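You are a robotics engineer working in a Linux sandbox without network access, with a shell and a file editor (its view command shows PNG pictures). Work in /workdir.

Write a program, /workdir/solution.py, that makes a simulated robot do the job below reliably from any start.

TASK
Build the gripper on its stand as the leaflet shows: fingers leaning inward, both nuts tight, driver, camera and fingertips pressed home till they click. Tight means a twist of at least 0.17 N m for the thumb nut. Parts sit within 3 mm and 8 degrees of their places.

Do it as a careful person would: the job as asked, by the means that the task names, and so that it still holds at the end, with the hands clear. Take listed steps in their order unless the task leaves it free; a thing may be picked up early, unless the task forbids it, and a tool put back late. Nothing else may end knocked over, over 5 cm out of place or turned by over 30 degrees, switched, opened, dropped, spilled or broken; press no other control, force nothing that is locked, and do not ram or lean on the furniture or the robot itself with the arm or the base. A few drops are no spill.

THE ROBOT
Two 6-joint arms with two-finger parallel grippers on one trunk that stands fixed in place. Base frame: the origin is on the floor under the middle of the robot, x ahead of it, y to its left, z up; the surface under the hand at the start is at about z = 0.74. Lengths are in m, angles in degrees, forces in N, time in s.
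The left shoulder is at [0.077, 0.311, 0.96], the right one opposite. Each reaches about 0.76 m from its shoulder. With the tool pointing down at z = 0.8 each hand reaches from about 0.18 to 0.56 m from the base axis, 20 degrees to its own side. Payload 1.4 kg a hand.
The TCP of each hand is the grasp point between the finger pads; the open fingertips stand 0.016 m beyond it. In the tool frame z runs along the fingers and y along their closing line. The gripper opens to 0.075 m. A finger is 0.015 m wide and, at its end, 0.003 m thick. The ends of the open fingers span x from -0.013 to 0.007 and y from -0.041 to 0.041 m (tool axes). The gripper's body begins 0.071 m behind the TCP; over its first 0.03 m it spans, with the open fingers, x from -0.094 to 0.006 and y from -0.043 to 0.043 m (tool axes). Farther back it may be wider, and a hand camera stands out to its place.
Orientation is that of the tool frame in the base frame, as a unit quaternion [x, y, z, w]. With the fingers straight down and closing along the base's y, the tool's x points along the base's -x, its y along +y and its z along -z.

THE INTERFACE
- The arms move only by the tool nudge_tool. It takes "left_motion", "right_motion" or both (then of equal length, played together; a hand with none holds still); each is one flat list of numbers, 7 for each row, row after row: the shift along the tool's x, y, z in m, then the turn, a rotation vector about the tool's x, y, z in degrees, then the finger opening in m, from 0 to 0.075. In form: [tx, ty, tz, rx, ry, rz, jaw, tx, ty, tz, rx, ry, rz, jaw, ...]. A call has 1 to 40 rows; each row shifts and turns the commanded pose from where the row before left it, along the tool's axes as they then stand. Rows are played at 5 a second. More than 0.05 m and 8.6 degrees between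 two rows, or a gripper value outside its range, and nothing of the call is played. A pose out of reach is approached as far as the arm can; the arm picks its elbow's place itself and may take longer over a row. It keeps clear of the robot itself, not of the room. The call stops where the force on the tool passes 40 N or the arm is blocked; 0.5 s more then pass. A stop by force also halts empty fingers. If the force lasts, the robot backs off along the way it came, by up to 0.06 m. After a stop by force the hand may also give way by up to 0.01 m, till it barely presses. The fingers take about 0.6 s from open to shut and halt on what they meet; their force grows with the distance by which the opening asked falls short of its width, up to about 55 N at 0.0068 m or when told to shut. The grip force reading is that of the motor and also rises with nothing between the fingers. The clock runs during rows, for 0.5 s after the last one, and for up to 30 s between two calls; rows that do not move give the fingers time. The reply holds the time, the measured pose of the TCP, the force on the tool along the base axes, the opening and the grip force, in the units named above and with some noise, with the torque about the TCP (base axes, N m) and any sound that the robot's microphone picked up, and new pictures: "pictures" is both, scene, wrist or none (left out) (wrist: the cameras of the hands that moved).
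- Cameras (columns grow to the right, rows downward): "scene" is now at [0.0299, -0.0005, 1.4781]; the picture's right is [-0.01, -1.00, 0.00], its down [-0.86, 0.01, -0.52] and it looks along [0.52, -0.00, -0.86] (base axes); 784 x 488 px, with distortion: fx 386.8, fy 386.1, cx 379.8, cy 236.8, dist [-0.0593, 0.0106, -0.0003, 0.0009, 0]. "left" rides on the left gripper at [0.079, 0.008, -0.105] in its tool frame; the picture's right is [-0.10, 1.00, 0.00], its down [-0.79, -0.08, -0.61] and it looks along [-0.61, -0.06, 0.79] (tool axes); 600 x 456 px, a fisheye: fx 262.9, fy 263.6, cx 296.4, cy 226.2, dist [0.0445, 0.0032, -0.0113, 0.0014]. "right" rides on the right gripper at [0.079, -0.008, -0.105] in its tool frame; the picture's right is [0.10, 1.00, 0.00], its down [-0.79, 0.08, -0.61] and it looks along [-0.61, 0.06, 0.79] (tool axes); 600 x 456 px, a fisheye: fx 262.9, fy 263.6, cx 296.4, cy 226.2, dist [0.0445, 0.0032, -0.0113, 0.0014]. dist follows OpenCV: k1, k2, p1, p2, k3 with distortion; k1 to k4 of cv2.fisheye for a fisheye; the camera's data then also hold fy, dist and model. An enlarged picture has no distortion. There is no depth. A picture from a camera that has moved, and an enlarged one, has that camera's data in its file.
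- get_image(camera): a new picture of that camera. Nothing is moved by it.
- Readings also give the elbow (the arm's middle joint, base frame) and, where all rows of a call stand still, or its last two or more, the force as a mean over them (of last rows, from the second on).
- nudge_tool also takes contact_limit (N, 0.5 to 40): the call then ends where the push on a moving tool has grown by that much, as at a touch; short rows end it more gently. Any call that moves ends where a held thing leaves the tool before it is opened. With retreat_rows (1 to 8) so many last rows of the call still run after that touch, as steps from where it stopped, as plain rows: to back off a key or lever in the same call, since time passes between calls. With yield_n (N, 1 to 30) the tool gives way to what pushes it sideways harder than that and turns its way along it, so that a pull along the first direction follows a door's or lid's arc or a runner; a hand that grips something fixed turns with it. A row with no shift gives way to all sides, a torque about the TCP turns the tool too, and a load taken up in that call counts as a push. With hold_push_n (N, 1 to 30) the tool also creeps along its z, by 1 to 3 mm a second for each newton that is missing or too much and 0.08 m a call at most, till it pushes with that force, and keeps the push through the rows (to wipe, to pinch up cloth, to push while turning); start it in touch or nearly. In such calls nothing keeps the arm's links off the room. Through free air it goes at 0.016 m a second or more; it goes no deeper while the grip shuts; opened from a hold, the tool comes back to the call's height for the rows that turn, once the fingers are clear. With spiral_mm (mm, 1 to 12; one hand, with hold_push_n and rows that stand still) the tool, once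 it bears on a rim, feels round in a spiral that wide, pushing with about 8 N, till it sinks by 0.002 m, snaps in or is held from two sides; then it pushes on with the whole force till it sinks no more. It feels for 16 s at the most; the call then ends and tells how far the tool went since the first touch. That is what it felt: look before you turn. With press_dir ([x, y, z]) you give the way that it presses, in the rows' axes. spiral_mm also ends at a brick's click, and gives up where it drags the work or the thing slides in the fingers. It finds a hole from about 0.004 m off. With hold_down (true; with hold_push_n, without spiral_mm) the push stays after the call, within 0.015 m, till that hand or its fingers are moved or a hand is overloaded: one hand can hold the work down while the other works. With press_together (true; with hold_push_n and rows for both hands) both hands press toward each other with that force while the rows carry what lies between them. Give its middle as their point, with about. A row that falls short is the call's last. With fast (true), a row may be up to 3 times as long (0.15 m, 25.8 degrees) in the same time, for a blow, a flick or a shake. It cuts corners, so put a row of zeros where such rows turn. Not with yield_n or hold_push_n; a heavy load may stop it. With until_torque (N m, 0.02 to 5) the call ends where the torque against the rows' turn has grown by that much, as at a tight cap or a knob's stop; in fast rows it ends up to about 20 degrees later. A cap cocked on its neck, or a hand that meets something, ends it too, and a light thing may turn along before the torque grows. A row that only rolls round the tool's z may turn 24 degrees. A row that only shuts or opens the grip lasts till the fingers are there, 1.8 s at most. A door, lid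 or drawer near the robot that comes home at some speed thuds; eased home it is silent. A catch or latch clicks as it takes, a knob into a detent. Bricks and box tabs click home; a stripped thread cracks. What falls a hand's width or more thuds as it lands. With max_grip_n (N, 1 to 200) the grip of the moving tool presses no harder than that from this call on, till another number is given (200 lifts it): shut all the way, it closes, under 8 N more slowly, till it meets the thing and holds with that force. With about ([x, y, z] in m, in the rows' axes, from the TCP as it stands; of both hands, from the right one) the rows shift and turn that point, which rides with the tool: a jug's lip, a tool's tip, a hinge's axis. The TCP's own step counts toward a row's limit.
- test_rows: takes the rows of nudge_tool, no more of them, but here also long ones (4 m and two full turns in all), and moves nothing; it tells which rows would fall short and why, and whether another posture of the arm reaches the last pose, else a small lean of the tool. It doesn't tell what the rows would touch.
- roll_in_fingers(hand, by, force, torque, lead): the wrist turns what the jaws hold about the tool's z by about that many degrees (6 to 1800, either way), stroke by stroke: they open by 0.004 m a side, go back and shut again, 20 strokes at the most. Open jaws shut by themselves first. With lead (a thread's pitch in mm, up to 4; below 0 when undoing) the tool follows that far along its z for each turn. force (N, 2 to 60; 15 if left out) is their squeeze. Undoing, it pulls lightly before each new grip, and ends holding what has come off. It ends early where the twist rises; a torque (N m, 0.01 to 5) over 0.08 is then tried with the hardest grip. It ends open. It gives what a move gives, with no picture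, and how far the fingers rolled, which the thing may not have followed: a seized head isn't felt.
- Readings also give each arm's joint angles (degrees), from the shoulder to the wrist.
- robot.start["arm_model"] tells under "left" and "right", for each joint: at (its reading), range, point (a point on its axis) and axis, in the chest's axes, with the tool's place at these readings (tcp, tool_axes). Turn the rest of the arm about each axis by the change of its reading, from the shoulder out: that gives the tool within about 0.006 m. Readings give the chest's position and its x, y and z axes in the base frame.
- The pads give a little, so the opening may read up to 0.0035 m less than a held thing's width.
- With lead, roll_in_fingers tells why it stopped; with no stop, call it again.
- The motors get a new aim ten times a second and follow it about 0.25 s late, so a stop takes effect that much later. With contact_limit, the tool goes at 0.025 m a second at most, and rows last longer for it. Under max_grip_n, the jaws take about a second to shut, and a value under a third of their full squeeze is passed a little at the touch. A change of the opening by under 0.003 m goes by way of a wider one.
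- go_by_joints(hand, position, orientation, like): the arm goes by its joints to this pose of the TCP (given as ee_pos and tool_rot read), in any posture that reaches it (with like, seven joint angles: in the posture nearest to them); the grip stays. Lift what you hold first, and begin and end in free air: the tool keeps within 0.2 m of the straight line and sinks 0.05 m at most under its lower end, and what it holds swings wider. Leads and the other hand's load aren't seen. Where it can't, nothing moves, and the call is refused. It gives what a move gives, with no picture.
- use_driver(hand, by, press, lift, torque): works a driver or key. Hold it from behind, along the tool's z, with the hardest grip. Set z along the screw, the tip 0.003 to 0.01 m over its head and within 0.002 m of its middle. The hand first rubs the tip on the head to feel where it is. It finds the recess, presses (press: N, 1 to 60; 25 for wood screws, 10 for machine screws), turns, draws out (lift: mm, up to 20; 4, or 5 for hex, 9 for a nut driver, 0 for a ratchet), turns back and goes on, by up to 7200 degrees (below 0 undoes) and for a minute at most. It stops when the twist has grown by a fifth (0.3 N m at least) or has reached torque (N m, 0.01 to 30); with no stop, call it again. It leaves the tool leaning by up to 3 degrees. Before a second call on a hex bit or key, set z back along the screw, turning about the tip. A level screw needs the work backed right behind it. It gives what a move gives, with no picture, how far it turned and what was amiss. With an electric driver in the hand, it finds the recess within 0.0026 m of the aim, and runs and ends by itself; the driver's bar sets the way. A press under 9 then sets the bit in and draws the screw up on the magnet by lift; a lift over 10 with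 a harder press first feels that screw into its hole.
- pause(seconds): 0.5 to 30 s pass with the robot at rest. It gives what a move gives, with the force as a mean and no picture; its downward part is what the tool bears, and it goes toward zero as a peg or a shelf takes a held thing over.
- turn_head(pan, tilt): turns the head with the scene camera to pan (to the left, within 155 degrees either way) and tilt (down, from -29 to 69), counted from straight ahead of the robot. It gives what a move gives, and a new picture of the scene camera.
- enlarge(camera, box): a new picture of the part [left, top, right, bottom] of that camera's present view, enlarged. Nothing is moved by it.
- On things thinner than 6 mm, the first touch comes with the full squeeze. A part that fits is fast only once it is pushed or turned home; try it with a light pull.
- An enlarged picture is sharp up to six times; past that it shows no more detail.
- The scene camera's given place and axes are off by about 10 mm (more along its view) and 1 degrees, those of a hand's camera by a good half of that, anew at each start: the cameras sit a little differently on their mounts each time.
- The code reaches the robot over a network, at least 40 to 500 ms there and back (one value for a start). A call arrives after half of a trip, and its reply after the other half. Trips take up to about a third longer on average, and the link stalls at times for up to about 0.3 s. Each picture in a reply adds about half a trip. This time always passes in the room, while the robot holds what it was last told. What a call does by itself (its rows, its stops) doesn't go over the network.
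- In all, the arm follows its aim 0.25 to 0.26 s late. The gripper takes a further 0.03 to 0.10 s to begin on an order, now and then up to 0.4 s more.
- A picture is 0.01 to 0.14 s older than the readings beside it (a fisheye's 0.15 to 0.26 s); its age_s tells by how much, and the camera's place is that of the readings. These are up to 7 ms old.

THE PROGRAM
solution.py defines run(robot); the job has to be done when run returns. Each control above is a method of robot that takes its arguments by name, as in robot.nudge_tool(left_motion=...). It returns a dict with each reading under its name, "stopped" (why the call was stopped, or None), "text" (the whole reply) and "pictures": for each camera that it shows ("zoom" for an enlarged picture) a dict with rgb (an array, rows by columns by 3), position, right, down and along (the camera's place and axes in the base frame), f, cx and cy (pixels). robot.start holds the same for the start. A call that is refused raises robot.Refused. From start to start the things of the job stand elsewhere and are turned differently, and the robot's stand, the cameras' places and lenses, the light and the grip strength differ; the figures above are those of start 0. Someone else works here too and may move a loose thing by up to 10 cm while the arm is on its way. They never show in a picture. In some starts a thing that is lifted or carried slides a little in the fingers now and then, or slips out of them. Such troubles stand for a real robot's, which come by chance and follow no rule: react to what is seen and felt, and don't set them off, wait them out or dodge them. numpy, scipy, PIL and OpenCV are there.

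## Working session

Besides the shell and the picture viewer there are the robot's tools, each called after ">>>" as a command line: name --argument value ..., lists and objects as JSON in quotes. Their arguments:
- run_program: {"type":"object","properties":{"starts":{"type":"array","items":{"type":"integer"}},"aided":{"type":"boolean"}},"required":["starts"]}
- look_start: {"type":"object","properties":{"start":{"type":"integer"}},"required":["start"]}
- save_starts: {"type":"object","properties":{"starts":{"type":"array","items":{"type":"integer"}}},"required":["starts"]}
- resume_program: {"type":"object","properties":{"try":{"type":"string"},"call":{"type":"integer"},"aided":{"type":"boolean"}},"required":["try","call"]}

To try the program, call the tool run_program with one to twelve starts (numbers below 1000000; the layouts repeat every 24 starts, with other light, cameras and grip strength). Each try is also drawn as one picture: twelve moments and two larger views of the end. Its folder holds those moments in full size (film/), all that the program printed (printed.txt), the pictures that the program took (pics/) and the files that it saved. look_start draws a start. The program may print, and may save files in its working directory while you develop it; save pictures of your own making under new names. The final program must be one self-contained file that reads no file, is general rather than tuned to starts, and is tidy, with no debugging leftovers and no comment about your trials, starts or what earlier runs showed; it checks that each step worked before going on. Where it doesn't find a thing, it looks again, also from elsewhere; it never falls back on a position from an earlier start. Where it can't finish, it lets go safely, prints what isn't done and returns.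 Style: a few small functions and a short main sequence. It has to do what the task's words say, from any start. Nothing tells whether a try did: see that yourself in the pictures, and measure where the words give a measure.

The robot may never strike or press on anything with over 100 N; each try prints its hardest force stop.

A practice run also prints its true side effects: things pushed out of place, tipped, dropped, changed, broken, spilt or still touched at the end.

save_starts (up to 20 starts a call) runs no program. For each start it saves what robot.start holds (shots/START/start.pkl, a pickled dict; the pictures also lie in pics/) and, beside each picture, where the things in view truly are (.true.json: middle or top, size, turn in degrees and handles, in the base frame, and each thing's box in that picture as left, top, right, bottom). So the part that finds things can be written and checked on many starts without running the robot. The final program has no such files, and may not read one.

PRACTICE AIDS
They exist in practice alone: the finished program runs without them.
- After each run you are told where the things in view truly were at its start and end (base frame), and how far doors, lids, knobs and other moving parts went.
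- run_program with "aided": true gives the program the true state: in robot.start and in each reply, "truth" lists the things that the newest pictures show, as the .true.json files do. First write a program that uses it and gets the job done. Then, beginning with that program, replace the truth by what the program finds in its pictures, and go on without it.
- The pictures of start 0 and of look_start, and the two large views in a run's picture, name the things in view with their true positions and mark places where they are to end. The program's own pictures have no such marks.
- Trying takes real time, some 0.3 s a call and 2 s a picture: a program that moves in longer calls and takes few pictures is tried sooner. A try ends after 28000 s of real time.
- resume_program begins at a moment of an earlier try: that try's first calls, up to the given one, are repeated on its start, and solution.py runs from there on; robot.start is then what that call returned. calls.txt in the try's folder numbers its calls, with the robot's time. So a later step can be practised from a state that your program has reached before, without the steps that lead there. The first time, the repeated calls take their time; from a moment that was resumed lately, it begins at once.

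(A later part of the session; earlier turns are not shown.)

```bash
cd /workdir && cat src/f_arm.py src/e_find.py src/y_dev.py
```

```text
# ---------------------------------------------------------------- one arm, and how far its readings are off

OPEN = 0.075
RUN_IN = 0.015
MOUNT = {"left": pose((0.079, 0.008, -0.105), rot(np.radians((-28.43, -31.39, 91.75)))),
         "right": pose((0.079, -0.008, -0.105), rot(np.radians((-30.58, -27.70, 81.06))))}

# How far off things may be: each joint, the bench's place and turn, and the tool's place and turn in one posture.
ARM_DOUBT = np.r_[[2.2 * DEG] * 6, 0.015, 0.015, 0.008, np.radians((0.4, 0.4, 0.8)), [1.3 * MM] * 3, [0.22 * DEG] * 3]
LOCAL = np.arange(18) >= 12
# Turns that take up the play of the joints that gravity leaves slack, and the joints' stiffness in N m per radian.
PLAY = np.radians((0.7, 0, 0, 0, -1.8, 1.6))
STIFFNESS = np.array([400, 400, 400, 26, 26, 26])
MOST_LAG = np.radians((2, 4, 8, 6, 4, 4))


class Trouble(Exception):
    """A step did not work."""


def twist(frame):
    return np.r_[frame[:3, 3], rotvec(frame)]


class Arm:
    """Moves one arm. Poses named reading or command are the motors'; all others are true ones."""

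    def __init__(self, robot, hand, sounds):
        self.robot, self.hand, self.sounds = robot, hand, sounds
        self.error, self.doubt = np.zeros(len(ARM_DOUBT)), np.diag(ARM_DOUBT ** 2)
        self.mount, self.mount_quality = MOUNT[hand], 0.3
        self.held, self.hold, self.hold_quality = None, None, 1.0
        self.base, self.lag = np.zeros(3), np.zeros(6)
        self.joints = joints_of(robot.start, hand)
        self.take(robot.start)
        self.command, self.jaw, self.anchored = self.reading, min(self.width, OPEN), False

    def take(self, reply):
        joints = joints_of(reply, self.hand)
        kept = np.exp(-norm(joints - self.joints) * LOCAL)
        self.error = self.error * kept
        self.doubt = self.doubt * np.outer(kept, kept) + np.diag((1 - kept ** 2) * ARM_DOUBT ** 2)
        self.sounds += re.findall(r"\b(snap|pop)\b", reply["text"])
        self.reply, self.joints, self.width = reply, joints, reply[self.hand + "_width"]
        self.reading = pose(reply[self.hand + "_ee_pos"], Rotation.from_quat(reply[self.hand + "_tool_rot"]).as_matrix())
        return reply

    def truly(self, joints, error=None):
        """Where the tool is at these joint readings."""
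        error = self.error if error is None else error
        tool = pose(error[6:9], rot(error[9:12])) @ links(self.hand, joints + error[:6])[-1]
        return pose(tool[:3, 3] + error[12:15], rot(error[15:]) @ tool[:3, :3])

    def solve(self, tools):
        """The joint readings that bring the tool to these poses, and the room that the joints have left."""
        plain = pose(matrix=rot(-self.error[15:])) @ tools
        plain[..., :3, 3] = tools[..., :3, 3] - self.error[12:15]
        joints, room = solve_joints(self.hand, inv(pose(self.error[6:9], rot(self.error[9:12]))) @ plain, self.error[:6])
        return joints, np.minimum(room, solve_joints(self.hand, pose(-self.base) @ tools)[1])

    def bend(self, joints):
        """How far the elbow is from straight, as it is read or as it truly is."""
        true = solve_joints(self.hand, pose(-self.base) @ self.truly(joints))[0]
        return max(min(joints[2], true[2]) - JOINT_LOW[2], 10 * DEG)

    def blur(self, joints):
        """How far off the tool may be at these joint readings."""
        here = self.truly(joints)[:3, 3]
        slopes = np.array([self.truly(joints, self.error + step)[:3, 3] - here for step in np.eye(18) * 1e-5]) * 1e5
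        return np.sqrt(np.trace(slopes.T @ self.doubt @ slopes))

    def tool_with(self, error):
        return self.truly(self.joints, error) @ inv(links(self.hand, self.joints)[-1]) @ self.reading

    @property
    def tool(self):
        return self.tool_with(self.error)

    @property
    def camera(self):
        return self.tool @ self.mount

    @property
    def load(self):
        """The pose of the held part."""
        return self.tool @ self.hold

    @property
    def goal(self):
        """The true pose that the present command stands for."""
        return self.truly(solve_joints(self.hand, self.command)[0])

    def camera_slopes(self):
        back = inv(self.camera)
        return np.column_stack([twist(back @ self.tool_with(self.error + step) @ self.mount) * 1e5
                                for step in np.eye(len(self.error)) * 1e-5])

    def camera_doubt(self):
        """A root of the doubt in the camera's pose for a new picture."""
        self.doubt = self.doubt + np.diag(0.3 * LOCAL * ARM_DOUBT ** 2)
        slopes = self.camera_slopes()
        return np.linalg.cholesky(slopes @ self.doubt @ slopes.T)

    def learn(self, camera, spread):
        """Takes in where a picture showed the camera to be."""
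        slopes = self.camera_slopes()
        before = slopes @ self.doubt @ slopes.T
        gain = self.doubt @ slopes.T @ np.linalg.inv(before)
        for _ in range(3):
            self.error = self.error + gain @ twist(inv(self.camera) @ camera)
        self.doubt = self.doubt - gain @ (before - spread) @ gain.T

    def own_scene(self):
        """The hand and what it holds, as they stand in the way of its camera."""
        tool = inv(self.mount)
        return hand_scene(tool, self.width) + ([(self.held.body, tool @ self.hold, False)] if self.held else [])

    def rows(self, commands):
        """Rows to these commands, rounded as the robot rounds them."""
        rows = []
        for target in commands:
            start, (distance, angle) = self.command, apart(self.command, target)
            count = 1 + int(max(distance / 0.048, angle / 8.4))
            for share in np.arange(1, count + 1) / count:
                step = inv(self.command) @ between(start, target, share)
                shift, turn = step[:3, 3].round(4), np.degrees(rotvec(step)).round(2)
                self.command = self.command @ pose(shift, rot(np.radians(turn)))
                rows.append([*shift, *turn, self.jaw])
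        return rows

    def through(self, way):
        return self.rows([links(self.hand, within_limits(joints))[-1] for joints in way])

    def shift(self, by, stride):
        """Rows that move the tool straight by a vector, none longer than stride."""
        start, count = self.goal, 1 + int(norm(by) / stride)
        return self.through(self.solve(np.array([shifted(start, by * k / count) for k in range(1, count + 1)]))[0])

    def lower(self, tool, rise=RUN_IN):
        """Rows that rise and come down to a pose, always from one side, so that the joints trail alike each time."""
        heights = np.r_[rise, rise, np.linspace(rise, 0, 1 + round(rise / (3 * MM)))]
        aside = np.r_[0, np.minimum(heights[1:] / RUN_IN, 1)]
        joints = self.solve(np.array([shifted(tool, EZ * height) for height in heights]))[0]
        return self.through(joints + self.lag - np.outer(aside, PLAY))

    def glide(self, tool, force=0.0):
        """Rows that go slowly on to a pose and press down there with a force."""
        start, end = solve_joints(self.hand, self.command)[0], self.solve(tool)[0]
        levers = [apply(self.truly(end - step) - self.truly(end), PAD)[2] * 1e4 for step in np.eye(6) * 1e-4]
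        end = end + self.lag + force * np.divide(levers, STIFFNESS)
        distance, angle = apart(self.truly(start), self.truly(end))
        return self.through(np.linspace(start, end, 2 + int(max(distance / (2.5 * MM), angle / 1.5)))[1:])

    def wiggle(self, size):
        """Rows that shake the tool to and fro in four directions, turning it a little."""
        middle, bearing = self.command, self.joints[0]
        ends = [(side * rot(EZ * bearing) @ (x, 1.5 * y, 0), side * turn)
                for x, y, turn in ((0, 1, 0), (1, 0, 0), (0.7, 0.7, 1), (0.7, -0.7, 1)) for side in (1, 0, -1, 0)]
        return self.rows([slid(middle, (*(size * by), turn * DEG)) for by, turn in ends])

    def correct(self, tool, gain=1.0):
        """Takes in how far the joints stopped short of a pose."""
        self.lag = np.clip(self.lag + gain * (self.solve(tool)[0] - self.solve(self.tool)[0]), -MOST_LAG, MOST_LAG)

    def centre(self, tool, gain):
        """Takes in how far the hand stopped aside of a pose, with a gain for each of x, y and z."""
        self.correct(shifted(self.tool, np.multiply(gain, apply(tool, PAD) - apply(self.tool, PAD))))

    def wait(self, count, jaw=None):
        self.jaw = self.jaw if jaw is None else round(float(np.clip(jaw, 0, OPEN)), 4)
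        return [[0, 0, 0, 0, 0, 0, self.jaw]] * count

    def play(self, rows, pictures=None, **options):
        """Plays the rows; true if the torque that was asked for ended them. Any other stop is a trouble."""
        for first in range(0, len(rows), 40):
            last = first + 40 >= len(rows)
            if pictures and last:
                options["pictures"] = pictures
            motion = [float(value) for row in rows[first:first + 40] for value in row]
            reply = self.take(self.robot.nudge_tool(**{self.hand + "_motion": motion}, **options))
            strayed = "out of reach" in reply["text"] or last and apart(self.reading, self.command)[0] > 0.06
            stopped = reply["stopped"] or strayed and "the arm fell short of its way"
            if stopped:
                self.command, self.anchored, self.lag = self.reading, False, np.zeros(6)
            if self.held and self.width < 3 * MM:
                kind, self.held = self.held.kind, None
                raise Trouble(f"the {kind} slipped out of the fingers")
            if stopped and "torque grew" not in stopped:
                raise Trouble(stopped)
            if stopped:
                return True
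        return False

    def anchor(self):
        """Makes the robot's command the same as ours again. The hand has to be in free air."""
        if not self.anchored:
            try:
                self.take(self.robot.go_by_joints(
                    hand=self.hand, position=self.command[:3, 3].tolist(),
                    orientation=Rotation.from_matrix(self.command[:3, :3]).as_quat().tolist(),
                    like=list(self.reply[self.hand + "_joint angles"])))
                self.anchored = not self.reply["stopped"]
            except self.robot.Refused as refusal:
                note("anchor refused", refusal)  #DEV
                pass


# ---------------------------------------------------------------- finding things on the mat

DEG = np.radians(1)
CELL = 2.5 * MM
GROUND = np.dstack(np.broadcast_arrays(np.arange(-0.1, 1, CELL)[:, None], np.arange(-1, 1, CELL), TABLE_Z))

# Against the mat: lightness, red less green and blue less green (logarithms), and the patch's area in mm2.
LOOKS = {"stand": (-0.2, 0.23, 0.1, 23000), "channel": (0.16, 0.24, 0.11, 8400), "cover": (-0.6, 0.2, 0.1, 8000),
         "slider": (-0.38, -0.16, 0.43, 2000), "camera": (-0.44, 0.65, 0.04, 2000),
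         "fingertip": (-0.22, 0.5, -0.31, 1000), "nut": (-0.3, 0.3, -0.37, 770), "pinion": (-0.55, 0.24, -0.36, 670),
         "finger": (0.17, 0.21, 0.07, 1460), "motor": (-0.2, 0.21, 0.03, 1050), "driver": (-0.65, -0.27, -0.16, 650)}


def cells_of(points):
    return ((points - GROUND[0, 0])[:, :2] / CELL).round().astype(np.int32)


class Thing:
    def __init__(self, kind, frame):
        self.kind, self.body, self.frame = kind, BODY[kind], frame
        self.loose = kind not in ("stand", "leaflet")

    @property
    def middle(self):
        return apply(self.frame, self.body.middle)


def scene_of(things, camera, traced=True):
    back = inv(camera)
    return [(thing.body, back @ thing.frame, traced) for thing in things]


class TopView:
    """A picture laid flat on the table, as colours relative to the mat."""

    def __init__(self, view, camera):
        self.view, self.camera = view, camera
        points = apply(inv(camera), GROUND)
        self.pixels = view.project(points)
        seen = view.shows(self.pixels) & (points[..., 2] > 0)
        tone = cv2.GaussianBlur(np.log(sample(view.rgb, self.pixels).astype(np.float32) + 12), (0, 0), 0.6)
        hue = tone[..., ::2] - tone[..., 1:2]
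        green = seen & (hue[..., 0] < -0.15) & (hue[..., 1] < 0.12) & (np.hypot(*GROUND.T[:2]).T < 0.7)
        self.mat = seen & (np.linalg.norm(hue - (np.median(hue[green], 0) if green.any() else 9), axis=2) < 0.1)
        weight = cv2.erode(self.mat.astype(np.uint8), np.ones((5, 5)))
        tone -= cv2.blur(tone * weight[..., None], (51, 51)) / (cv2.blur(1.0 * weight, (51, 51))[..., None] + 1e-6)
        self.colour = np.dstack([tone.mean(2), tone[..., ::2] - tone[..., 1:2]])
        self.inside = np.zeros_like(weight)
        wide = cv2.findNonZero(cv2.morphologyEx(weight, cv2.MORPH_OPEN, np.ones((9, 9))))
        if wide is not None:
            cv2.fillConvexPoly(self.inside, cv2.convexHull(wide), 1)
        self.inside = seen & (self.inside > 0)

    def spots(self, kind, known):
        """Where the middle of such a part may be, the likeliest first, leaving out the known scene."""
        *colour, area = LOOKS[kind]
        way = unit(np.array(colour[1:]))
        along, across = self.colour[..., 1:] @ way, self.colour[..., 1:] @ (way[1], -way[0])
        taken = sample(cv2.dilate(self.view.cover(known), np.ones((3, 3))), self.pixels) > 0
        mask = (self.inside & ~taken & (along > 0.13) & (abs(across) < 0.05 + 0.35 * along)).astype(np.float32)
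        size = 0.45 * np.sqrt(area) * MM / CELL
        near = cv2.GaussianBlur(mask, (0, 0), size)
        peak = near - cv2.GaussianBlur(near, (0, 0), 1.7 * size)
        tops = np.argwhere((peak > 0.1) & (peak == cv2.dilate(peak, np.ones((int(2 * size) * 2 + 1,) * 2))))
        mean = cv2.GaussianBlur(self.colour * mask[..., None], (0, 0), size)
        found, eye = [], self.camera[:3, 3]
        height = BODY[kind].middle[2] * (1.25 if kind == "motor" else 0.7)  # The motor's sides mirror the mat.
        for at in map(tuple, tops):
            odd = norm([*((mean[at] / near[at] - colour) / (0.2, 0.1, 0.08)), np.log(peak[at] / 0.35) / 0.25])
            found.append((odd, GROUND[at] + (eye - GROUND[at]) * height / (eye[2] - TABLE_Z)))
        return [spot for odd, spot in sorted(found, key=lambda item: item[0]) if odd < 5.5]


def slid(frame, x):
    """The frame shifted by x[:3] and turned by x[3] about the vertical."""
    return pose(frame[:3, 3] + x[:3], rot(EZ * x[3]) @ frame[:3, :3])


def recognise(view, camera, kind, spot, known, rest=np.eye(4), yaws=None):
    """The pose in which such a part, lying near the spot, fits the picture best, and how well it fits."""
    body, back = BODY[kind], inv(camera)
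    scale = view.focal[0] / norm(spot - camera[:3, 3])
    sweep = scale * (0.006 + 0.3 * body.radius)
    period = 360 if tilt_of(rest) > 1 else PERIOD[kind] or 1
    hiding = [(other, frame, False) for other, frame, _ in known]
    tried = []
    for yaw in yaws or range(0, period, 4 if kind in ("channel", "cover") else 10):
        frame = flat(*spot[:2], TABLE_Z, yaw) @ pose(-apply(rest, body.middle) * (1, 1, 0)) @ rest
        trace = Trace(view, [(body, back @ frame, True)])
        if len(trace.owner) > 20:
            tried.append((trace.best_shift([(body, back @ frame, True)], sweep)[1], frame))
    best = (0.0, None)
    for _, frame in sorted(tried, key=lambda item: -item[0])[:4]:
        fit = Fit([view], lambda x: [[(body, back @ slid(frame, x), True)] + hiding],
                  [0.02, 0.02, 0.001, 0.2], max(5, sweep / 4), sweep)
        sight = frame[:3, 3] - camera[:3, 3]
        best = max(best, (fit.quality, shifted(slid(frame, fit.x), -sight * fit.x[2] / sight[2])), key=lambda item: item[0])
    return best


def level(camera, frame):
    """The camera's pose, changed as little as it takes to make a thing that it saw stand flat on the table."""
    axis = np.cross(frame[:3, 2], EZ)
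    turned = pose(camera[:3, 3], rot(axis) @ camera[:3, :3])
    return shifted(turned, EZ * (TABLE_Z - (turned @ inv(camera) @ frame)[2, 3]))
import pickle, time, sys, traceback
np.set_printoptions(precision=2,suppress=True,linewidth=250)
DEV={'out':None,'t':0,'fix':[],'n':0,'calls':0,'pics':0,'t0':time.time(),'truth':None}
def note(*a):
    print(f"[{DEV['calls']} {DEV['t']:.0f}s]",' '.join(' '.join((f'{v:.2f}' if isinstance(v,float) else str(np.array(v)) if isinstance(v,list) and v and isinstance(v[0],float) else str(v)).split()) for v in a),file=DEV['out'] or sys.stdout,flush=True)
def note_fix(arm,view,layout,fit,root,camera):
    x=root@fit.x[:6];DEV['n']+=1
    note('fix',DEV['n'],arm.hand,view.model or 'zoom',fit.quality,x[:3]*1000,x[3:]/DEG)
    DEV['fix'].append(dict(hand=arm.hand,q=arm.joints,reading=arm.reading,cmd=arm.command,mount=arm.mount,cam=nudged(camera,x),quality=fit.quality,zoom=view.model!='fisheye',held=arm.held and arm.held.kind,F=arm.reply[arm.hand+'_ft_force'],spread=root@fit.spread[:6,:6]@root.T))
    note_fit(view,layout(fit.x)[0],DEV['n'])
def note_fit(view,scene,name):
    if DEV['out'] is None: return
    tr=Trace(view,scene);im=(255*(view.rgb/255.)**.75).astype(np.uint8)
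    if len(tr.owner):
        tr.search(scene,2.5);off,_=tr.match(scene,.8)
        for p,e in zip(tr.origin,off): cv2.circle(im,(int(round(p[0])),int(round(p[1]))),0 if view.model else 1,(0,255,0) if abs(e)<.8 else (255,0,0),-1)
    cv2.imwrite(f'f{name}.jpg',im[::-1,::-1,::-1],[1,92])
class Spy:
    def __init__(s,robot):
        s.robot,s.start,s.Refused=robot,robot.start,robot.Refused;DEV['out']=open('out.txt','w');DEV['raw']=open('raw.txt','w')
    def __getattr__(s,name):
        def call(**kw):
            r=getattr(s.robot,name)(**kw);DEV['calls']+=1;DEV['t']=r.get('time',DEV['t']);DEV['pics']+=len(r.get('pictures') or ());DEV['truth']=r.get('truth') or DEV['truth'];watch(r)
            extra=[l for l in r['text'].split('\n') if l and not l.startswith(('left_','right_','chest','head','time','right joints','left joints','stops so far'))] if name not in('enlarge','get_image') else []
            extra=[l for l in extra if 'picture' not in l and 'camera' not in l]
            if extra: note('   >>',name,[l[:150] for l in extra])
            print(DEV['calls'],name,{k:(v if 'motion' not in k else len(v)//7) for k,v in kw.items()},r['text'].replace('\n',' | '),file=DEV['raw'],flush=True)
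            return r
        return call
def dev_end():
    pickle.dump(DEV['fix'],open('fix.pkl','wb'));note('END pics',DEV['pics'],'real',time.time()-DEV['t0'],'cpu',time.process_time())
def note_off(name,frame,goal,arm):
    a=arm.joints[0];R=rot(EZ*-a)
    note(name,R@(frame-goal)[:3,3]*1000,R@rotvec(frame@inv(goal))/DEG,'lag',((solve_joints(arm.hand,arm.command)[0]-solve_joints(arm.hand,arm.reading)[0])/DEG).round(1),'b',int(arm.bend(arm.joints)/DEG),'F',np.array(arm.reply[arm.hand+'_ft_force']),'q',DEV['fix'][-1]['quality'])
def note_all(bench,arm,view):
    own=arm.own_scene()
    if arm.held: own[-1]=own[-1][:2]+(True,)
    note_fit(view,scene_of(bench.landmarks(arm),arm.camera)+own,DEV['n'])
class _P(pickle.Pickler):
    def persistent_id(s,o):
        if isinstance(o,Spy): return 'robot'
        if isinstance(o,Body): return next(k for k in BODY if BODY[k] is o)
        if isinstance(o,type) and o.__name__ in globals() and globals()[o.__name__] is o and o.__module__==Spy.__module__: return '#'+o.__name__
def dev_save(name,*state):
    _P(open(f'ck_{name}_{DEV["calls"]}.pkl','wb')).dump((DEV['calls'],DEV['n'],state))
def dev_load(f,robot):
    u=pickle.Unpickler(open(f,'rb'))
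    class U(pickle.Unpickler):
        def persistent_load(s,k): return robot if k=='robot' else globals()[k[1:]] if k[0]=='#' else BODY[k]
    DEV['calls'],DEV['n'],state=U(open(f,'rb')).load();return state
def watch(r):
    seen=DEV.setdefault('seen',[]);tcps=[np.array(r[h+'_ee_pos']) for h in HANDS if h+'_ee_pos' in r] or DEV.get('tcps',[]);DEV['tcps']=tcps
    for t in r.get('truth') or []:
        n,c=t['name'].split()[-1],np.array(t['centre'])
        if n not in KIT or t['foot_top_z'][0]>.745 or any(norm(c-p)<.06 for p in tcps): continue
        old=[norm(c-p) for k,p in seen if k==n]
        if not old or min(old)>.004:
            if len(old)>=KIT[n] and (min(old)<.105 or t.get('tilt')): note('! moved',n,round(min(old)*1000),'to',(c[:2]*1000).round(),'tilt',t.get('tilt'))
            seen.append((n,c))
def true_yaw(th):
    T=[t for t in DEV['truth'] or [] if th.kind==t['name'].split()[-1] and norm(t['centre']-th.middle)<.02]
    return T and T[0]['yaw']
```

```bash
cd /workdir && cat src/a_geo.py src/b_body.py src/c_models.py
```

```text
"""Builds the rack-and-pinion gripper on its stand, in the order of the leaflet."""
import re

import cv2
import numpy as np
from scipy.spatial import ConvexHull
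from scipy.spatial.transform import Rotation

# ---------------------------------------------------------------- poses

TABLE_Z = 0.74
HANDS = ("left", "right")
EX, EY, EZ = np.eye(3)


def rot(vector):
    """Rotation matrix of a rotation vector in radians."""
    return cv2.Rodrigues(np.asarray(vector, float))[0]


def rotvec(matrix):
    return Rotation.from_matrix(matrix[:3, :3]).as_rotvec()


def pose(position=(0, 0, 0), matrix=np.eye(3)):
    out = np.eye(4)
    out[:3, :3], out[:3, 3] = matrix, position
    return out


def flat(x, y, z, yaw=0.0):
    """An upright pose, its yaw in degrees."""
    return pose((x, y, z), rot(EZ * np.radians(yaw)))


def inv(frame):
    return pose(-frame[:3, :3].T @ frame[:3, 3], frame[:3, :3].T)


def apply(frame, points):
    return np.asarray(points, float) @ frame[:3, :3].T + frame[:3, 3]


def shifted(frame, by):
    return pose(frame[:3, 3] + by, frame[:3, :3])


def yaw_of(frame):
    return np.degrees(np.arctan2(frame[1, 0] - frame[0, 1], frame[0, 0] + frame[1, 1]))


def tilt_of(frame):
    return np.degrees(np.arccos(np.clip(frame[2, 2], -1, 1)))


def wrap(angle, period=360.0):
    return (angle + period / 2) % period - period / 2


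def norm(vector):
    return float(np.linalg.norm(vector))


def unit(vector):
    return vector / np.maximum(np.linalg.norm(vector, axis=-1, keepdims=True), 1e-12)


def apart(a, b):
    """Distance (m) and angle (degrees) between two poses."""
    return norm(a[:3, 3] - b[:3, 3]), np.degrees(norm(rotvec(inv(a) @ b)))


def between(a, b, share):
    return pose(a[:3, 3] + share * (b[:3, 3] - a[:3, 3]), a[:3, :3] @ rot(share * rotvec(inv(a) @ b)))


# ---------------------------------------------------------------- arm kinematics

ARM_BASE = {"left": np.array([0.06, 0.3, 0.96]), "right": np.array([0.06, -0.3, 0.96])}
SHOULDER, UPPER_ARM, FOREARM, WRIST = 0.02, 0.264, (0.245, 0.06), 0.074
TOOL_IN_WRIST = pose((0.1663, 0, -0.044), np.array([[0, 0, 1], [0, 1, 0], [-1, 0, 0.0]]))
JOINT_LOW = np.radians([-148, -88, -76, -88, -88, -118])
JOINT_HIGH = np.radians([148, 118, 85, 88, 88, 118])
ELBOW_WEIGHT = 0.21  # A nearly straight elbow is weak and unsteady, so its bend counts for little as room.


def joints_of(reply, hand):
    """The six joint angles in radians, signed alike for both arms."""
    a = np.radians(reply[hand + "_joint angles"])
    side = 1 if hand == "right" else -1
    return np.array([side * a[0], a[1], a[3] - np.pi / 2, a[4], side * (np.pi / 2 - a[5]), side * a[6]])


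def within_limits(q):
    return np.clip(q, JOINT_LOW + np.radians((0, 0, 7, 0, 0, 0)), JOINT_HIGH)


def links(hand, q):
    """The frames of the six links and of the tool."""
    steps = (((0, 0, 0), EZ), ((SHOULDER, 0, 0), EY), ((0, 0, UPPER_ARM), EY),
             ((FOREARM[0], 0, FOREARM[1]), EY), ((WRIST, 0, 0), EZ), ((0, 0, 0), EX))
    frames = [pose(ARM_BASE[hand])]
    for (offset, axis), angle in zip(steps, q):
        frames.append(frames[-1] @ pose(offset, rot(axis * angle)))
    return frames[1:] + [frames[-1] @ TOOL_IN_WRIST]


def solve_joints(hand, tools, offsets=0.0):
    """Joint readings for tool poses (..., 4, 4), and the least room left to any limit in degrees."""
    wrist = np.asarray(tools) @ inv(TOOL_IN_WRIST)
    at = wrist[..., :3, 3] - ARM_BASE[hand]
    q1 = np.arctan2(at[..., 1], at[..., 0])
    c, s = np.cos(q1)[..., None], np.sin(q1)[..., None]
    out, side = c * wrist[..., 0, :3] + s * wrist[..., 1, :3], c * wrist[..., 1, :3] - s * wrist[..., 0, :3]
    pitch = np.arctan2(-wrist[..., 2, 0], out[..., 0])
    q5 = np.arcsin(np.clip(side[..., 0], -1, 1))
    q6 = np.arctan2(-side[..., 2], side[..., 1])
    r = np.hypot(at[..., 0], at[..., 1]) - SHOULDER - WRIST * np.cos(pitch)
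    z = at[..., 2] + WRIST * np.sin(pitch)
    forearm = np.hypot(*FOREARM)
    cosine = (r * r + z * z - UPPER_ARM ** 2 - forearm ** 2) / (2 * UPPER_ARM * forearm)
    bend = np.arccos(np.clip(cosine, -1, 1))
    q2 = np.arctan2(r, z) - np.arctan2(forearm * np.sin(bend), UPPER_ARM + forearm * np.cos(bend))
    q3 = bend - np.arctan2(*FOREARM)
    q = np.stack([q1, q2, q3, pitch - q2 - q3, q5, q6], -1) - offsets
    room = np.degrees(np.minimum((q - JOINT_LOW) * (1, 1, ELBOW_WEIGHT, 1, 1, 1), JOINT_HIGH - q).min(-1))
    return q, np.where(cosine > 1, np.minimum(room, 100 * (1 - cosine)), room)


# ---------------------------------------------------------------- solid shapes

MM = 0.001
SKIN = 0.15 * MM


class Solid:
    """A convex piece of a body, or with hole=True a piece cut out of it. Corners are in mm."""

    def __init__(self, corners, bevel=0.0, hole=False, drawn=True):
        self.corners = np.asarray(corners, float) * MM
        self.bevel, self.hole, self.drawn = bevel * MM, hole, drawn
        hull = ConvexHull(self.corners)
        self.planes = np.unique(hull.equations.round(7), axis=0)
        edges = {}
        for face, (triangle, neighbours) in enumerate(zip(hull.simplices, hull.neighbors)):
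            for corner, other in zip(triangle, neighbours):
                normals = hull.equations[[face, other], :3]
                if normals[0] @ normals[1] < 0.9995:
                    edges[tuple(sorted(set(triangle) - {corner}))] = normals
        self.edges = [(*self.corners[list(ends)], *edges[ends]) for ends in sorted(edges)]
        self.middle = (self.corners.min(0) + self.corners.max(0)) / 2
        self.radius = np.linalg.norm(self.corners - self.middle, axis=1).max() + SKIN

    def depth(self, points):
        """How far the points lie outside (positive) or inside (negative)."""
        return (points @ self.planes[:, :3].T + self.planes[:, 3]).max(-1)

    def crossing(self, points, rays):
        """The distances at which rays from the points enter and leave."""
        height = points @ self.planes[:, :3].T + self.planes[:, 3] + (-SKIN if self.hole else SKIN)
        slope = rays @ self.planes[:, :3].T + 1e-12
        at = -height / slope
        return np.where(slope < 0, at, -np.inf).max(1), np.where(slope > 0, at, np.inf).min(1)


def square(x0, x1, y0, y1, z):
    return [(x, y, z) for x in (x0, x1) for y in (y0, y1)]


def box(x, y, length, width, z0, z1, taper=0.0, **style):
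    a, b = length / 2, width / 2
    return Solid(square(x - a, x + a, y - b, y + b, z0)
                 + square(x - a + taper, x + a - taper, y - b + taper, y + b - taper, z1), **style)


def rod(x, y, radius, z0, z1, taper=0.0, **style):
    angles = np.linspace(0, 2 * np.pi, 32 if radius > 9.3 else 16, endpoint=False)
    return Solid([(x + r * np.cos(a), y + r * np.sin(a), z)
                  for r, z in ((radius, z0), (radius - taper, z1)) for a in angles], **style)


class Body:
    """A rigid thing made of solids, with points along the edges that a picture can show."""

    def __init__(self, solids, step=1.3):
        self.filled = [s for s in solids if not s.hole]
        self.holes = [s for s in solids if s.hole]
        self.corners = np.vstack([s.corners for s in self.filled])
        self.middle = (self.corners.min(0) + self.corners.max(0)) / 2
        self.radius = np.linalg.norm(self.corners - self.middle, axis=1).max()
        rows = []
        for solid in (s for s in solids if s.drawn):
            for a, b, first, second in solid.edges:
                count = max(1, int(norm(b - a) / (step * MM) + 0.437))
                for share in (np.arange(count) + 0.5) / count:
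                    rows.append([*(a + share * (b - a)), *unit(b - a), *first, *second, solid.bevel, solid.hole])
        rows = np.array(rows).reshape(-1, 14)
        smooth = (rows[:, 6:9] * rows[:, 9:12]).sum(1) > 0.9
        keep = self.true_edges(rows[:, :3], rows[:, 3:6], rows[:, 6:9], smooth) & ~(smooth & (rows[:, 13] > 0))
        self.points, self.along, self.first, self.second = np.split(rows[keep, :12], 4, axis=1)
        self.bevel, self.smooth = rows[keep, 12:13], smooth[keep]
        probes = np.vstack([np.linspace(a, b, 2 + int(norm(b - a) / (0.08 * self.radius)))
                            for solid in self.filled for a, b, _, _ in solid.edges])
        self.probes = probes[np.unique(probes // (2.5 * MM), axis=0, return_index=True)[1]]

    def depth(self, points):
        depth = np.min([s.depth(points) for s in self.filled], axis=0)
        for hole in self.holes:
            depth = np.maximum(depth, -hole.depth(points))
        return depth

    def gap(self, points, enough):
        """The least distance of the points from this body, or enough if it is more."""
        for solid in self.filled:
            near = points[((points - solid.middle) ** 2).sum(1) < (solid.radius + max(enough, 0)) ** 2]
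            if len(near):
                enough = min(enough, solid.depth(near).min())
        return enough

    def true_edges(self, points, along, normal, smooth):
        """Leaves out the seams between solids, where the surface runs on flat."""
        angles = (np.arange(24)[:, None, None] + 0.5) * np.pi / 12
        ring = points + 0.05 * MM * (np.cos(angles) * normal + np.sin(angles) * np.cross(along, normal))
        inside = (self.depth(ring) < 0).sum(0)
        return (inside > 0) & (inside < 23) & (smooth | (inside != 12))

    def hides(self, points, eye):
        """Which of the points this body hides from the eye, all in its own frame."""
        rays = unit(eye - points)
        length = np.linalg.norm(eye - points, axis=1)
        hidden = np.zeros(len(points), bool)
        near = np.flatnonzero(np.linalg.norm(np.cross(self.middle - points, rays), axis=1) < self.radius)
        for solid in self.filled if len(near) else ():
            to_middle = solid.middle - points[near]
            miss = (to_middle ** 2).sum(1) - (to_middle * rays[near]).sum(1) ** 2
            some = near[(miss < solid.radius ** 2) & ~hidden[near]]
            enter, leave = solid.crossing(points[some], rays[some])
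            enter, leave = np.maximum(enter, 0), np.minimum(leave, length[some])
            some, enter, leave = some[enter < leave], enter[enter < leave], leave[enter < leave]
            for opens, shuts in 2 * [hole.crossing(points[some], rays[some]) for hole in self.holes]:
                enter = np.where((opens <= enter) & (enter < shuts), shuts, enter)
            hidden[some[enter < leave]] = True
        return hidden

    def edges_from(self, eye):
        """The edge points that face the eye: their numbers, and their places on the rounded edges."""
        sight = unit(eye - self.points)
        a, b = (self.first * sight).sum(1, keepdims=True), (self.second * sight).sum(1, keepdims=True)
        outline = a * b < 0
        numbers = np.flatnonzero(outline[:, 0] | ~self.smooth)
        both = self.first + self.second
        outward = unit(np.where(outline, abs(b) * self.first + abs(a) * self.second, both))
        inward = both / np.maximum(1 + (self.first * self.second).sum(1, keepdims=True), 0.3)
        return numbers, (self.points + self.bevel * (outward - inward))[numbers]
# ---------------------------------------------------------------- the kit (mm, from the middle of each underside)

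SIDES = (1, -1)


def socket(x, y, length, width, z0, z1):
    return [box(x, y, length + 5.9, width + 5.9, z0, z1), box(x, y, length, width, z0, z1 - 1, hole=True),
            box(x, y, length, width, z1 - 1, z1, -0.95, hole=True)]


def pin(x, radius, z0, z1):
    return [rod(x, 0, radius, z0, z1 - 1), rod(x, 0, radius, z1 - 1, z1, 0.9)]


def stand_solids():
    solids = [box(0, -10, 190, 120, 0, 9.7, bevel=1.7), rod(0, 0, 40, 9.7, 18),
              box(0, 0, 150.3, 56.4, 18, 25.6, bevel=1.4), rod(0, 0, 20, 25.6, 38),
              rod(0, 0, 16.5, 25.6, 36.4, hole=True), rod(0, 0, 16.5, 36.4, 38, -1.45, hole=True),
              box(0, -46, 52, 29.6, 9.7, 44, bevel=1.4),
              *socket(-37, 0, 16.85, 40.7, 25.6, 34.9), *socket(0, -46, 44.8, 22.8, 44, 52.9)]
    for s in SIDES:
        solids += [box(s * 66.5, 0, 17.1, 30.2, 25.6, 70.1, bevel=1.4), *pin(s * 66, 2.9, 70.1, 105.9)]
        solids += [rod(s * 84, y, 3.9, 9.7, 11.1) for y in (-59, 39)]
    return solids


def pinion_solids():
    tooth = [(r, s * w, z) for r, w in ((7, 1.34), (9.92, 1.34), (11.8, 0.52)) for s in SIDES for z in (0, 7.4)]
    tooth += [(7, 0, 9.65), (10.6, 0, 9.65)]
    return [rod(0, 0, 7.7, 0, 9.6), *pin(0, 6.55, 9.6, 22), rod(0, 0, 3.24, 0, 22, hole=True),
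            *(Solid(apply(flat(0, 0, 0, 18 + 36 * k), tooth)) for k in range(10))]


def slider_solids():
    tooth = np.array([(s * w, y, z) for y, w in ((12.42, 2.22), (8.15, 0.68)) for s in SIDES for z in (2, 9.87)])
    return [box(0, 0, 18, 40.7, 0, 9.87, bevel=0.7), box(0, 0, 12, 16, 9.87, 33.5), box(0, 0, 12, 16, 33.5, 35, 1.5),
            box(-28, 16.385, 38, 7.93, 0, 9.87, bevel=0.7),
            *(Solid(tooth - EX * (13.06 + 2 * np.pi * k)) for k in range(6))]


def finger_solids():
    return [box(0, 0, 22, 26, 0, 19.6), Solid(square(-8.9, 10.95, -10.9, 10.9, 19.6) + square(-19, -5, -10, 10, 54)),
            box(-12, 0, 8, 14, 54, 66), box(-12, 0, 8, 14, 66, 67.5, 1)]


BODY = {kind: Body(solids) for kind, solids in {
    "stand": stand_solids(),
    "leaflet": [Solid(square(-212.5, 212.5, 0, 1, 1) + square(-212.5, 212.5, 147, 148, 266)),
                Solid(square(-205, 205, 3, 187, 0) + square(-205, 205, 146, 147, 260), drawn=False)],
    "driver": [box(0, 0, 16.1, 40, 0, 28, bevel=1.3), *(box(0, y, 13.8, 1.9, 28, 32.8) for y in range(-15, 16, 6))],
    "motor": [rod(0, 0, 16, 0, 25.9), rod(0, 0, 15.93, 25.9, 43.7), *pin(0, 5.95, 43.7, 48), *pin(0, 3, 48, 64)],
    "channel": [box(0, 0, 150, 55.7, 0, 15.6, bevel=0.66), box(0, 0, 112.3, 42.2, 5.1, 15.6, hole=True),
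                *(rod(x, 0, r, 0, 15.6, hole=True) for x, r in ((-66, 3.55), (0, 6.6), (66, 3.55)))],
    "pinion": pinion_solids(),
    "slider": slider_solids(),
    "cover": [box(0, 0, 150, 56, 0, 7.9), *(box(s * 36.5, 0, 30.9, 17.4, 0, 7.9, hole=True) for s in SIDES),
              *(rod(x, 0, r, 0, 7.9, hole=True) for x, r in ((-66, 3.4), (0, 7.2), (66, 3.4)))],
    "nut": [rod(0, 0, 7.1, 0, 4.3), rod(0, 0, 11.85, 4.3, 14, bevel=0.6), rod(0, 0, 3.2, 0, 14, hole=True)],
    "finger": finger_solids(),
    "fingertip": [box(0, 0, 15, 21, 0, 21.9), box(0, 0, 15, 21, 21.9, 25.9, 2.5)],
    "camera": [box(0, 0, 44, 22, 0, 25.9, bevel=1.65), *(rod(s * 12, 0, 6.5, 25.9, 28.7) for s in SIDES)],
}.items()}

# The turn in degrees after which a part looks the same; 0 for a round part.
PERIOD = {"stand": 360, "leaflet": 360, "driver": 180, "motor": 0, "channel": 180, "pinion": 36, "slider": 360,
          "cover": 180, "nut": 0, "finger": 360, "fingertip": 180, "camera": 180}


def jaw_body(side):
    """One finger of the robot, in the tool frame with the grip shut."""
    cuts = [[(front, side * inner, z), (front, side * thick, z), (back, side * inner, z), (back, side * thin, z)]
            for z, front, back, inner, thick, thin in
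            ((12.7, 5.5, -4.9, -0.1, 2.8, 2.8), (-14.3, 6.5, -27.6, 0.4, 7.0, 4.0),
             (-54.7, 8.5, -58.5, 1.8, 21.3, 14.8), (-67.8, 9.2, -75.0, 2.4, 21.0, 14.8))]
    return Body([Solid(cuts[k] + cuts[k + 1], drawn=k < 2) for k in range(3)], step=1.0)


JAWS = [jaw_body(side) for side in SIDES]
PALM = Body([box(-44, 0, 100, 96, -102, -70), rod(-44, 0, 34, -200, -102)], step=50)
LENS = Body([box(82, 0, 28, 42, -124, -94), box(40, 0, 90, 30, -128, -108)], step=50)
PLATFORM = Body([box(41, 0, 234, 820, 700, 895), rod(-40, 0, 30, 895, 1450)], step=500)


def hand_scene(tool, opening, traced=False):
    jaws = [(jaw, tool @ pose(EY * side * opening / 2), traced) for jaw, side in zip(JAWS, SIDES)]
    return jaws + [(PALM, tool, False)]
```

```bash
cd /workdir && cat src/d_view.py; cat st.py rng.sh mkx.sh mk.sh; ls; ls runs | tail -20; ls exp
```

```text
# ---------------------------------------------------------------- pictures and fitting shapes to them

class View:
    """One picture with its lens."""

    def __init__(self, picture):
        self.rgb = np.asarray(picture["rgb"])
        self.height, self.width = self.rgb.shape[:2]
        self.model, self.dist = picture.get("model"), picture.get("dist")
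        self.focal = np.array([picture["f"], picture.get("fy", picture["f"])])
        self.centre = np.array([picture["cx"], picture["cy"]]) - 0.5
        axes = np.array([picture["right"], picture["down"], picture["along"]]).T
        self.told = pose(picture["position"], Rotation.from_matrix(axes).as_matrix())
        self.tone = cv2.GaussianBlur(100 * np.log(self.rgb.astype(np.float32) + 40), (0, 0), 0.7)
        self.grains = {}

    def project(self, points):
        """Pixels of points given in the camera's frame."""
        points = np.asarray(points, float)
        if self.model == "fisheye":
            off = np.maximum(np.hypot(points[..., :1], points[..., 1:2]), 1e-9)
            angle = np.arctan2(off, points[..., 2:])
            bent = 1 + sum(k * np.minimum(angle, 1.4) ** (2 * i + 2) for i, k in enumerate(self.dist))
            return points[..., :2] / off * angle * bent * self.focal + self.centre
        at = points[..., :2] / np.maximum(points[..., 2:], 1e-3)
        if self.model == "radial":
            k1, k2, p1, p2, k3 = self.dist
            x, y = at[..., :1], at[..., 1:]
            r2 = np.minimum(x * x + y * y, 2.5)
            at = at * (1 + k1 * r2 + k2 * r2 ** 2 + k3 * r2 ** 3) + np.concatenate(
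                [2 * p1 * x * y + p2 * (r2 + 2 * x * x), p1 * (r2 + 2 * y * y) + 2 * p2 * x * y], -1)
        return at * self.focal + self.centre

    def shows(self, pixels, border=4):
        inside = (pixels > border).all(-1) & (pixels < np.array([self.width, self.height]) - 1 - border).all(-1)
        if self.model == "fisheye":
            inside &= np.linalg.norm(pixels - self.centre, axis=-1) < 1.13 * self.focal[0] - border
        return inside

    def cover(self, scene):
        """A mask of the pixels that the bodies of a scene cover."""
        mask = np.zeros((self.height, self.width), np.uint8)
        for body, frame, _ in scene:
            for solid in body.filled:
                corners = apply(frame, solid.corners)
                if corners[:, 2].min() > 0.005:
                    cv2.fillConvexPoly(mask, cv2.convexHull((8 * self.project(corners)).astype(np.int32)), 1, shift=3)
        return mask

    def grain(self, shrink):
        """The direction and sureness of the edge at each pixel of the shrunk picture."""
        if shrink not in self.grains:
            small = cv2.resize(self.tone, None, fx=1 / shrink, fy=1 / shrink, interpolation=cv2.INTER_AREA)
            dx, dy = (cv2.Sobel(small, cv2.CV_32F, *order) / 8 for order in ((1, 0), (0, 1)))
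            xx, yy, xy = (dx * dx).sum(2), (dy * dy).sum(2), (dx * dy).sum(2)
            size = np.sqrt(xx + yy) + 1e-6
            self.grains[shrink] = np.dstack([xx - yy, 2 * xy]) / (size * (size + 6))[..., None]
        return self.grains[shrink]


def sample(image, pixels):
    at = np.ascontiguousarray(pixels, np.float32).reshape(len(pixels), -1, 2)
    out = cv2.remap(image, at, None, cv2.INTER_LINEAR, borderMode=cv2.BORDER_REPLICATE)
    return out.reshape(pixels.shape[:-1] + image.shape[2:])


class Trace:
    """The edges that one view should show. A scene is a list of (body, pose in the camera, traced)."""

    def __init__(self, view, scene):
        self.view, self.pieces = view, []
        for index, (body, frame, traced) in enumerate(scene):
            if not traced:
                continue
            numbers, points = body.edges_from(inv(frame)[:3, 3])
            sharp = apply(frame, body.points[numbers])
            pixels = view.project(sharp)
            stride = view.project(sharp + body.along[numbers] @ frame[:3, :3].T * MM) - pixels
            cell = np.column_stack([pixels // 2.5, np.arctan2(*stride.T) % np.pi // 0.8])
            scale = view.focal[0] * MM / np.linalg.norm(sharp, axis=1)
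            seen = np.flatnonzero(view.shows(pixels) & (sharp[:, 2] > 0.01)
                                  & (np.linalg.norm(stride, axis=1) > 0.2 * scale))
            for other, there, _ in scene:
                seen = seen[~other.hides(apply(inv(there), sharp[seen]), inv(there)[:3, 3])]
            seen = seen[np.unique(cell[seen], axis=0, return_index=True)[1]]
            self.pieces.append((index, numbers[seen], points[seen], body.along[numbers[seen]]))
        self.owner = np.concatenate([np.full(len(p[1]), p[0]) for p in self.pieces])

    def points(self, scene, slide=0.0):
        return np.vstack([apply(scene[index][1], points + slide * along) for index, _, points, along in self.pieces])

    def pixels(self, scene, slide=0.0):
        return self.view.project(self.points(scene, slide))

    def aim(self, scene):
        self.origin = self.pixels(scene)
        self.tangent = unit(self.pixels(scene, 0.1 * MM) - self.origin)
        self.normal = self.tangent[:, ::-1] * (1, -1)

    def search(self, scene, reach):
        """Lists the strongest steps in tone across each edge, within reach (pixels)."""
        self.aim(scene)
        stride = max(0.5, reach / 14)
        across = np.arange(-reach - 1.5, reach + 1.6, stride)
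        spots = (self.origin[:, None, None] + across[:, None, None] * self.normal[:, None, None]
                 + np.array([-1.5, 0, 1.5])[:, None] * self.tangent[:, None, None])
        profile = sample(self.view.tone, spots).mean(2)
        step = np.linalg.norm(profile[:, 2:] - profile[:, :-2], axis=2) / (2 * stride)
        before, here, after = step[:, :-2], step[:, 1:-1], step[:, 2:]
        strength = np.where((here > before) & (here >= after) & (here > 1.6), here, 0)
        place = across[2:-2] + stride * (after - before) / np.maximum(2 * (2 * here - before - after), 1e-6)
        best = np.argsort(-strength, axis=1)[:, :4]
        self.strength = np.take_along_axis(strength, best, 1)
        self.place = np.where(self.strength > 0, np.take_along_axis(place, best, 1), 1e3)

    def moved(self, scene):
        return ((self.pixels(scene) - self.origin) * self.normal).sum(1)

    def match(self, scene, spread):
        """For each edge point: how far off its likeliest step lies, and the trust in that step."""
        off = self.place - self.moved(scene)[:, None]
        trust = self.strength / (self.strength + 4) * np.exp(-0.5 * np.minimum(off / spread, 30) ** 2)
        best = trust.argmax(1)[:, None]
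        return np.take_along_axis(off, best, 1)[:, 0], np.take_along_axis(trust, best, 1)[:, 0]

    def agreement(self, pixels, some, shrink):
        """How well the picture's edges run like some of ours, for each of many sets of their pixels."""
        nx, ny = self.normal[some].T
        found = sample(self.view.grain(shrink), (pixels + 0.5) / shrink - 0.5)
        return np.einsum("nsk,nk->s", found, np.column_stack([nx * nx - ny * ny, 2 * nx * ny])) / len(nx)

    def scores(self, scene, shifts):
        """The agreement for each of these shifts of the camera."""
        self.aim(scene)
        some = slice(None, None, max(1, len(self.origin) // 100))
        return self.agreement(self.view.project(self.points(scene)[some, None] - shifts), some, 2)

    def best_shift(self, scene, reach):
        """The shift in the picture, within reach (pixels), at which the edges fit best, and how well."""
        self.aim(scene)
        shrink = max(1, round(reach / 13))
        some = slice(None, None, max(1, len(self.origin) // 250))
        span = shrink * np.arange(-int(reach / shrink), int(reach / shrink) + 1)
        shifts = np.stack(np.meshgrid(span, span), -1).reshape(-1, 2)
        score = self.agreement(self.origin[some, None] + shifts, some, shrink)
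        return shifts[score.argmax()], float(score.max())


class Fit:
    """Finds the numbers x for which the scenes of layout(x), one for each view, fit the pictures.

    doubt is how far each number may be from zero; reach is how far off (pixels) the edges may lie at first,
    after a search by plain shifts of up to sweep pixels."""

    def __init__(self, views, layout, doubt, reach=6.0, sweep=0.0, start=None):
        self.views, self.layout, self.doubt = views, layout, np.asarray(doubt, float)
        self.x = np.zeros(len(doubt)) if start is None else np.array(start, float)
        self.quality, self.spread = 0.0, np.diag(self.doubt ** 2)
        if not self.retrace():
            return
        if sweep:
            shifts = [t.best_shift(s, sweep)[0] for t, s in zip(self.traces, layout(self.x))]
            for _ in range(2):
                self.improve([(t.normal @ by - t.moved(s), np.full(len(t.normal), 2 / len(t.normal)))
                              for t, s, by in zip(self.traces, layout(self.x), shifts)], max(1.0, sweep / 16))
            if not self.retrace():
                return
        while reach > 2.5:
            self.settle(reach, 2)
            reach *= 0.6
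        if self.retrace():
            self.settle(2.5, 3)
            self.settle(1.8, 4)
            agree = np.concatenate([abs(t.match(s, 0.8)[0]) < 0.8 for t, s in zip(self.traces, layout(self.x))])
            self.quality = agree.sum() / max(len(agree), 40)

    def retrace(self):
        self.traces = [Trace(view, scene) for view, scene in zip(self.views, self.layout(self.x))]
        return all(len(trace.owner) >= 8 for trace in self.traces)

    def settle(self, reach, rounds):
        for trace, scene in zip(self.traces, self.layout(self.x)):
            trace.search(scene, reach)
        for _ in range(rounds):
            self.improve([t.match(s, reach / 2.5) for t, s in zip(self.traces, self.layout(self.x))], reach / 1.5)

    def improve(self, matches, noise):
        def moved(x):
            return np.concatenate([t.moved(s) for t, s in zip(self.traces, self.layout(x))])

        here = moved(self.x)
        slopes = np.column_stack([(moved(self.x + 1e-3 * step) - here) * 1e3 for step in np.diag(self.doubt)])
        off, trust = (np.concatenate(column) for column in zip(*matches))
        weighted = slopes.T * trust / noise ** 2
        spread = np.linalg.inv(weighted @ slopes + np.eye(len(self.x)))
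        self.x = self.x + self.doubt * (spread @ (weighted @ off - self.x / self.doubt))
        self.spread = spread * np.outer(self.doubt, self.doubt)


def nudged(frame, x, about=(0, 0, 0)):
    """The frame shifted by x[:3] and turned by x[3:6] about a point, all in its own axes."""
    return frame @ pose(np.add(about, x[:3]), rot(x[3:6])) @ pose(np.negative(about))


def fit_part(view, body, place, hiding, doubt, sweep=0.0, start=None):
    """Fits one body, whose pose in the camera is place(x), looking up to sweep (mm) aside.

    One more number takes up errors in the body's size, which would else be taken for distance."""
    middle = apply(place(np.zeros(len(doubt))), body.middle)
    scale = view.focal[0] * MM / norm(middle)
    return Fit([view], lambda x: [[(body, shifted(place(x), middle * x[-1]), True)] + hiding],
               [*doubt, 0.15 * MM / body.radius], max(4, (0.8 + sweep / 12) * scale), sweep * scale, start and (*start, 0))


def best_of(fits):
    return max(fits, key=lambda fit: fit.quality)
# compact per-step summary of runs
import sys,re,glob
for pat in sys.argv[1:]:
  for d in sorted(glob.glob(f'runs/{pat}*')):
    out=[];cur=None
    def flush():
        if cur: out.append(cur['n']+':'+''.join(f"{k}{cur[k]}" for k in 'khswp' if cur[k])+cur['x'])
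    for l in open(d+'/out.txt'):
        m=re.match(r'\[(\d+) (\d+)s\] (.*)',l)
        if not m: continue
        b=m[3]
        if b.startswith('====='):
            flush();w=b.split();cur=dict(n=w[1][:3]+w[1][6:7]+('' if w[2]=='True' else '~')+w[3][0].upper()+w[4],k=0,h=0,s=0,w=0,p=0,x='')
        elif b.startswith('END'): flush();cur=None;out.append(f'END {m[2]}s real '+b.split()[4].split('.')[0])
        elif cur is None:
            if b.startswith(('TROU','Trace','missing [\'')): out.append(f'<{m[1]} {b[-110:]}>')
        elif b.startswith('pick 1'): cur['k']+=1
        elif re.match('put [1-4]',b): cur['hswp'[int(b[4])-1]]+=1
        elif 'snap' in b: cur['x']+='*'
        elif b.startswith('TIGHT'): cur['x']+='T' if 'True' in b else 't'
        elif b.startswith('SEAT'):
            v=[float(x) for x in re.findall(r'-?\d+\.\d*',b)[:6]]
            if max(map(abs,v[:3]))>1.3 or max(map(abs,v[3:5]))>3: cur['x']+='(S '+' '.join(f'{x:.1f}' for x in v)+')'
        elif b.startswith('tight way'): cur['x']+='(tw'+b.split()[2].split('.')[0]+')'
        elif b.startswith(('TROU','Trace','>>','NOT','!')) and 'torque grew' not in b: cur['x']+=f'<{m[1]} {b[-130:] if b[0]=="T" else b[:130]}>'
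    flush();print(d[5:],' '.join(out));print()
#!/bin/bash
# rng.sh run from to pattern
awk -v a=$2 -v b=$3 '{n=substr($1,2)+0} n>=a && n<=b' runs/$1/out.txt | grep -E "${4:-.}" | sed -E 's/ lag \[[^]]*\]//; s/^\[([0-9]+) [0-9]+s\]/\1/; s/ q 0.*//; s/([0-9]\.[0-9])[0-9]( |\])/\1\2/g; s/\[ /[/g; s/ \]/]/g' | cut -c1-${W:-150} | head -${N:-60}
#!/bin/bash
cd /workdir; cat $(ls src/[a-y]_*.py) exp/$1.py > solution.py
#!/bin/bash
cd /workdir
if [ "$1" = final ]; then cat $(ls src/[a-z]_*.py | grep -v y_dev) | grep -v '#DEV$' > solution.py; else cat src/[a-z]_*.py > solution.py; fi
python -c "import ast;ast.parse(open('solution.py').read())"; wc -l solution.py
ba.py
ed.py
exp
jaw.json
jaw.py
kin0.py
lg.sh
lib.py
mk.sh
mkx.sh
mont.py
params.json
pics
plot.py
plotlay.py
pm.py
reloc.py
rng.sh
runs
shots
show.py
slides.py
solution.py
src
st.py
start0
stats.py
t1.py
t10.py
t11.py
t12.py
t13.py
t14.py
t15.py
t16.py
t17.py
t18.py
t19.py
t2.py
t20.py
t21.py
t22.py
t23.py
t24.py
t25.py
t26.py
t27.py
t28.py
t2b.py
t3.py
t4.py
t5.py
t6.py
t7.py
t8.py
t9.py
tmp
truth24.pkl
019_start2
019_start3
019_start7
019_start9
020_start3
020_start9
021_start7
022_start7
023_start10
023_start26
023_start27
023_start8
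024_start24
024_start28
024_start35
024_start41
025_start30
025_start42
025_start44
025_start59
base.py
e1.py
e10.py
e11.py
e2.py
e3.py
e4.py
e5.py
e6.py
e7.py
e8.py
e9.py
pre.py
```

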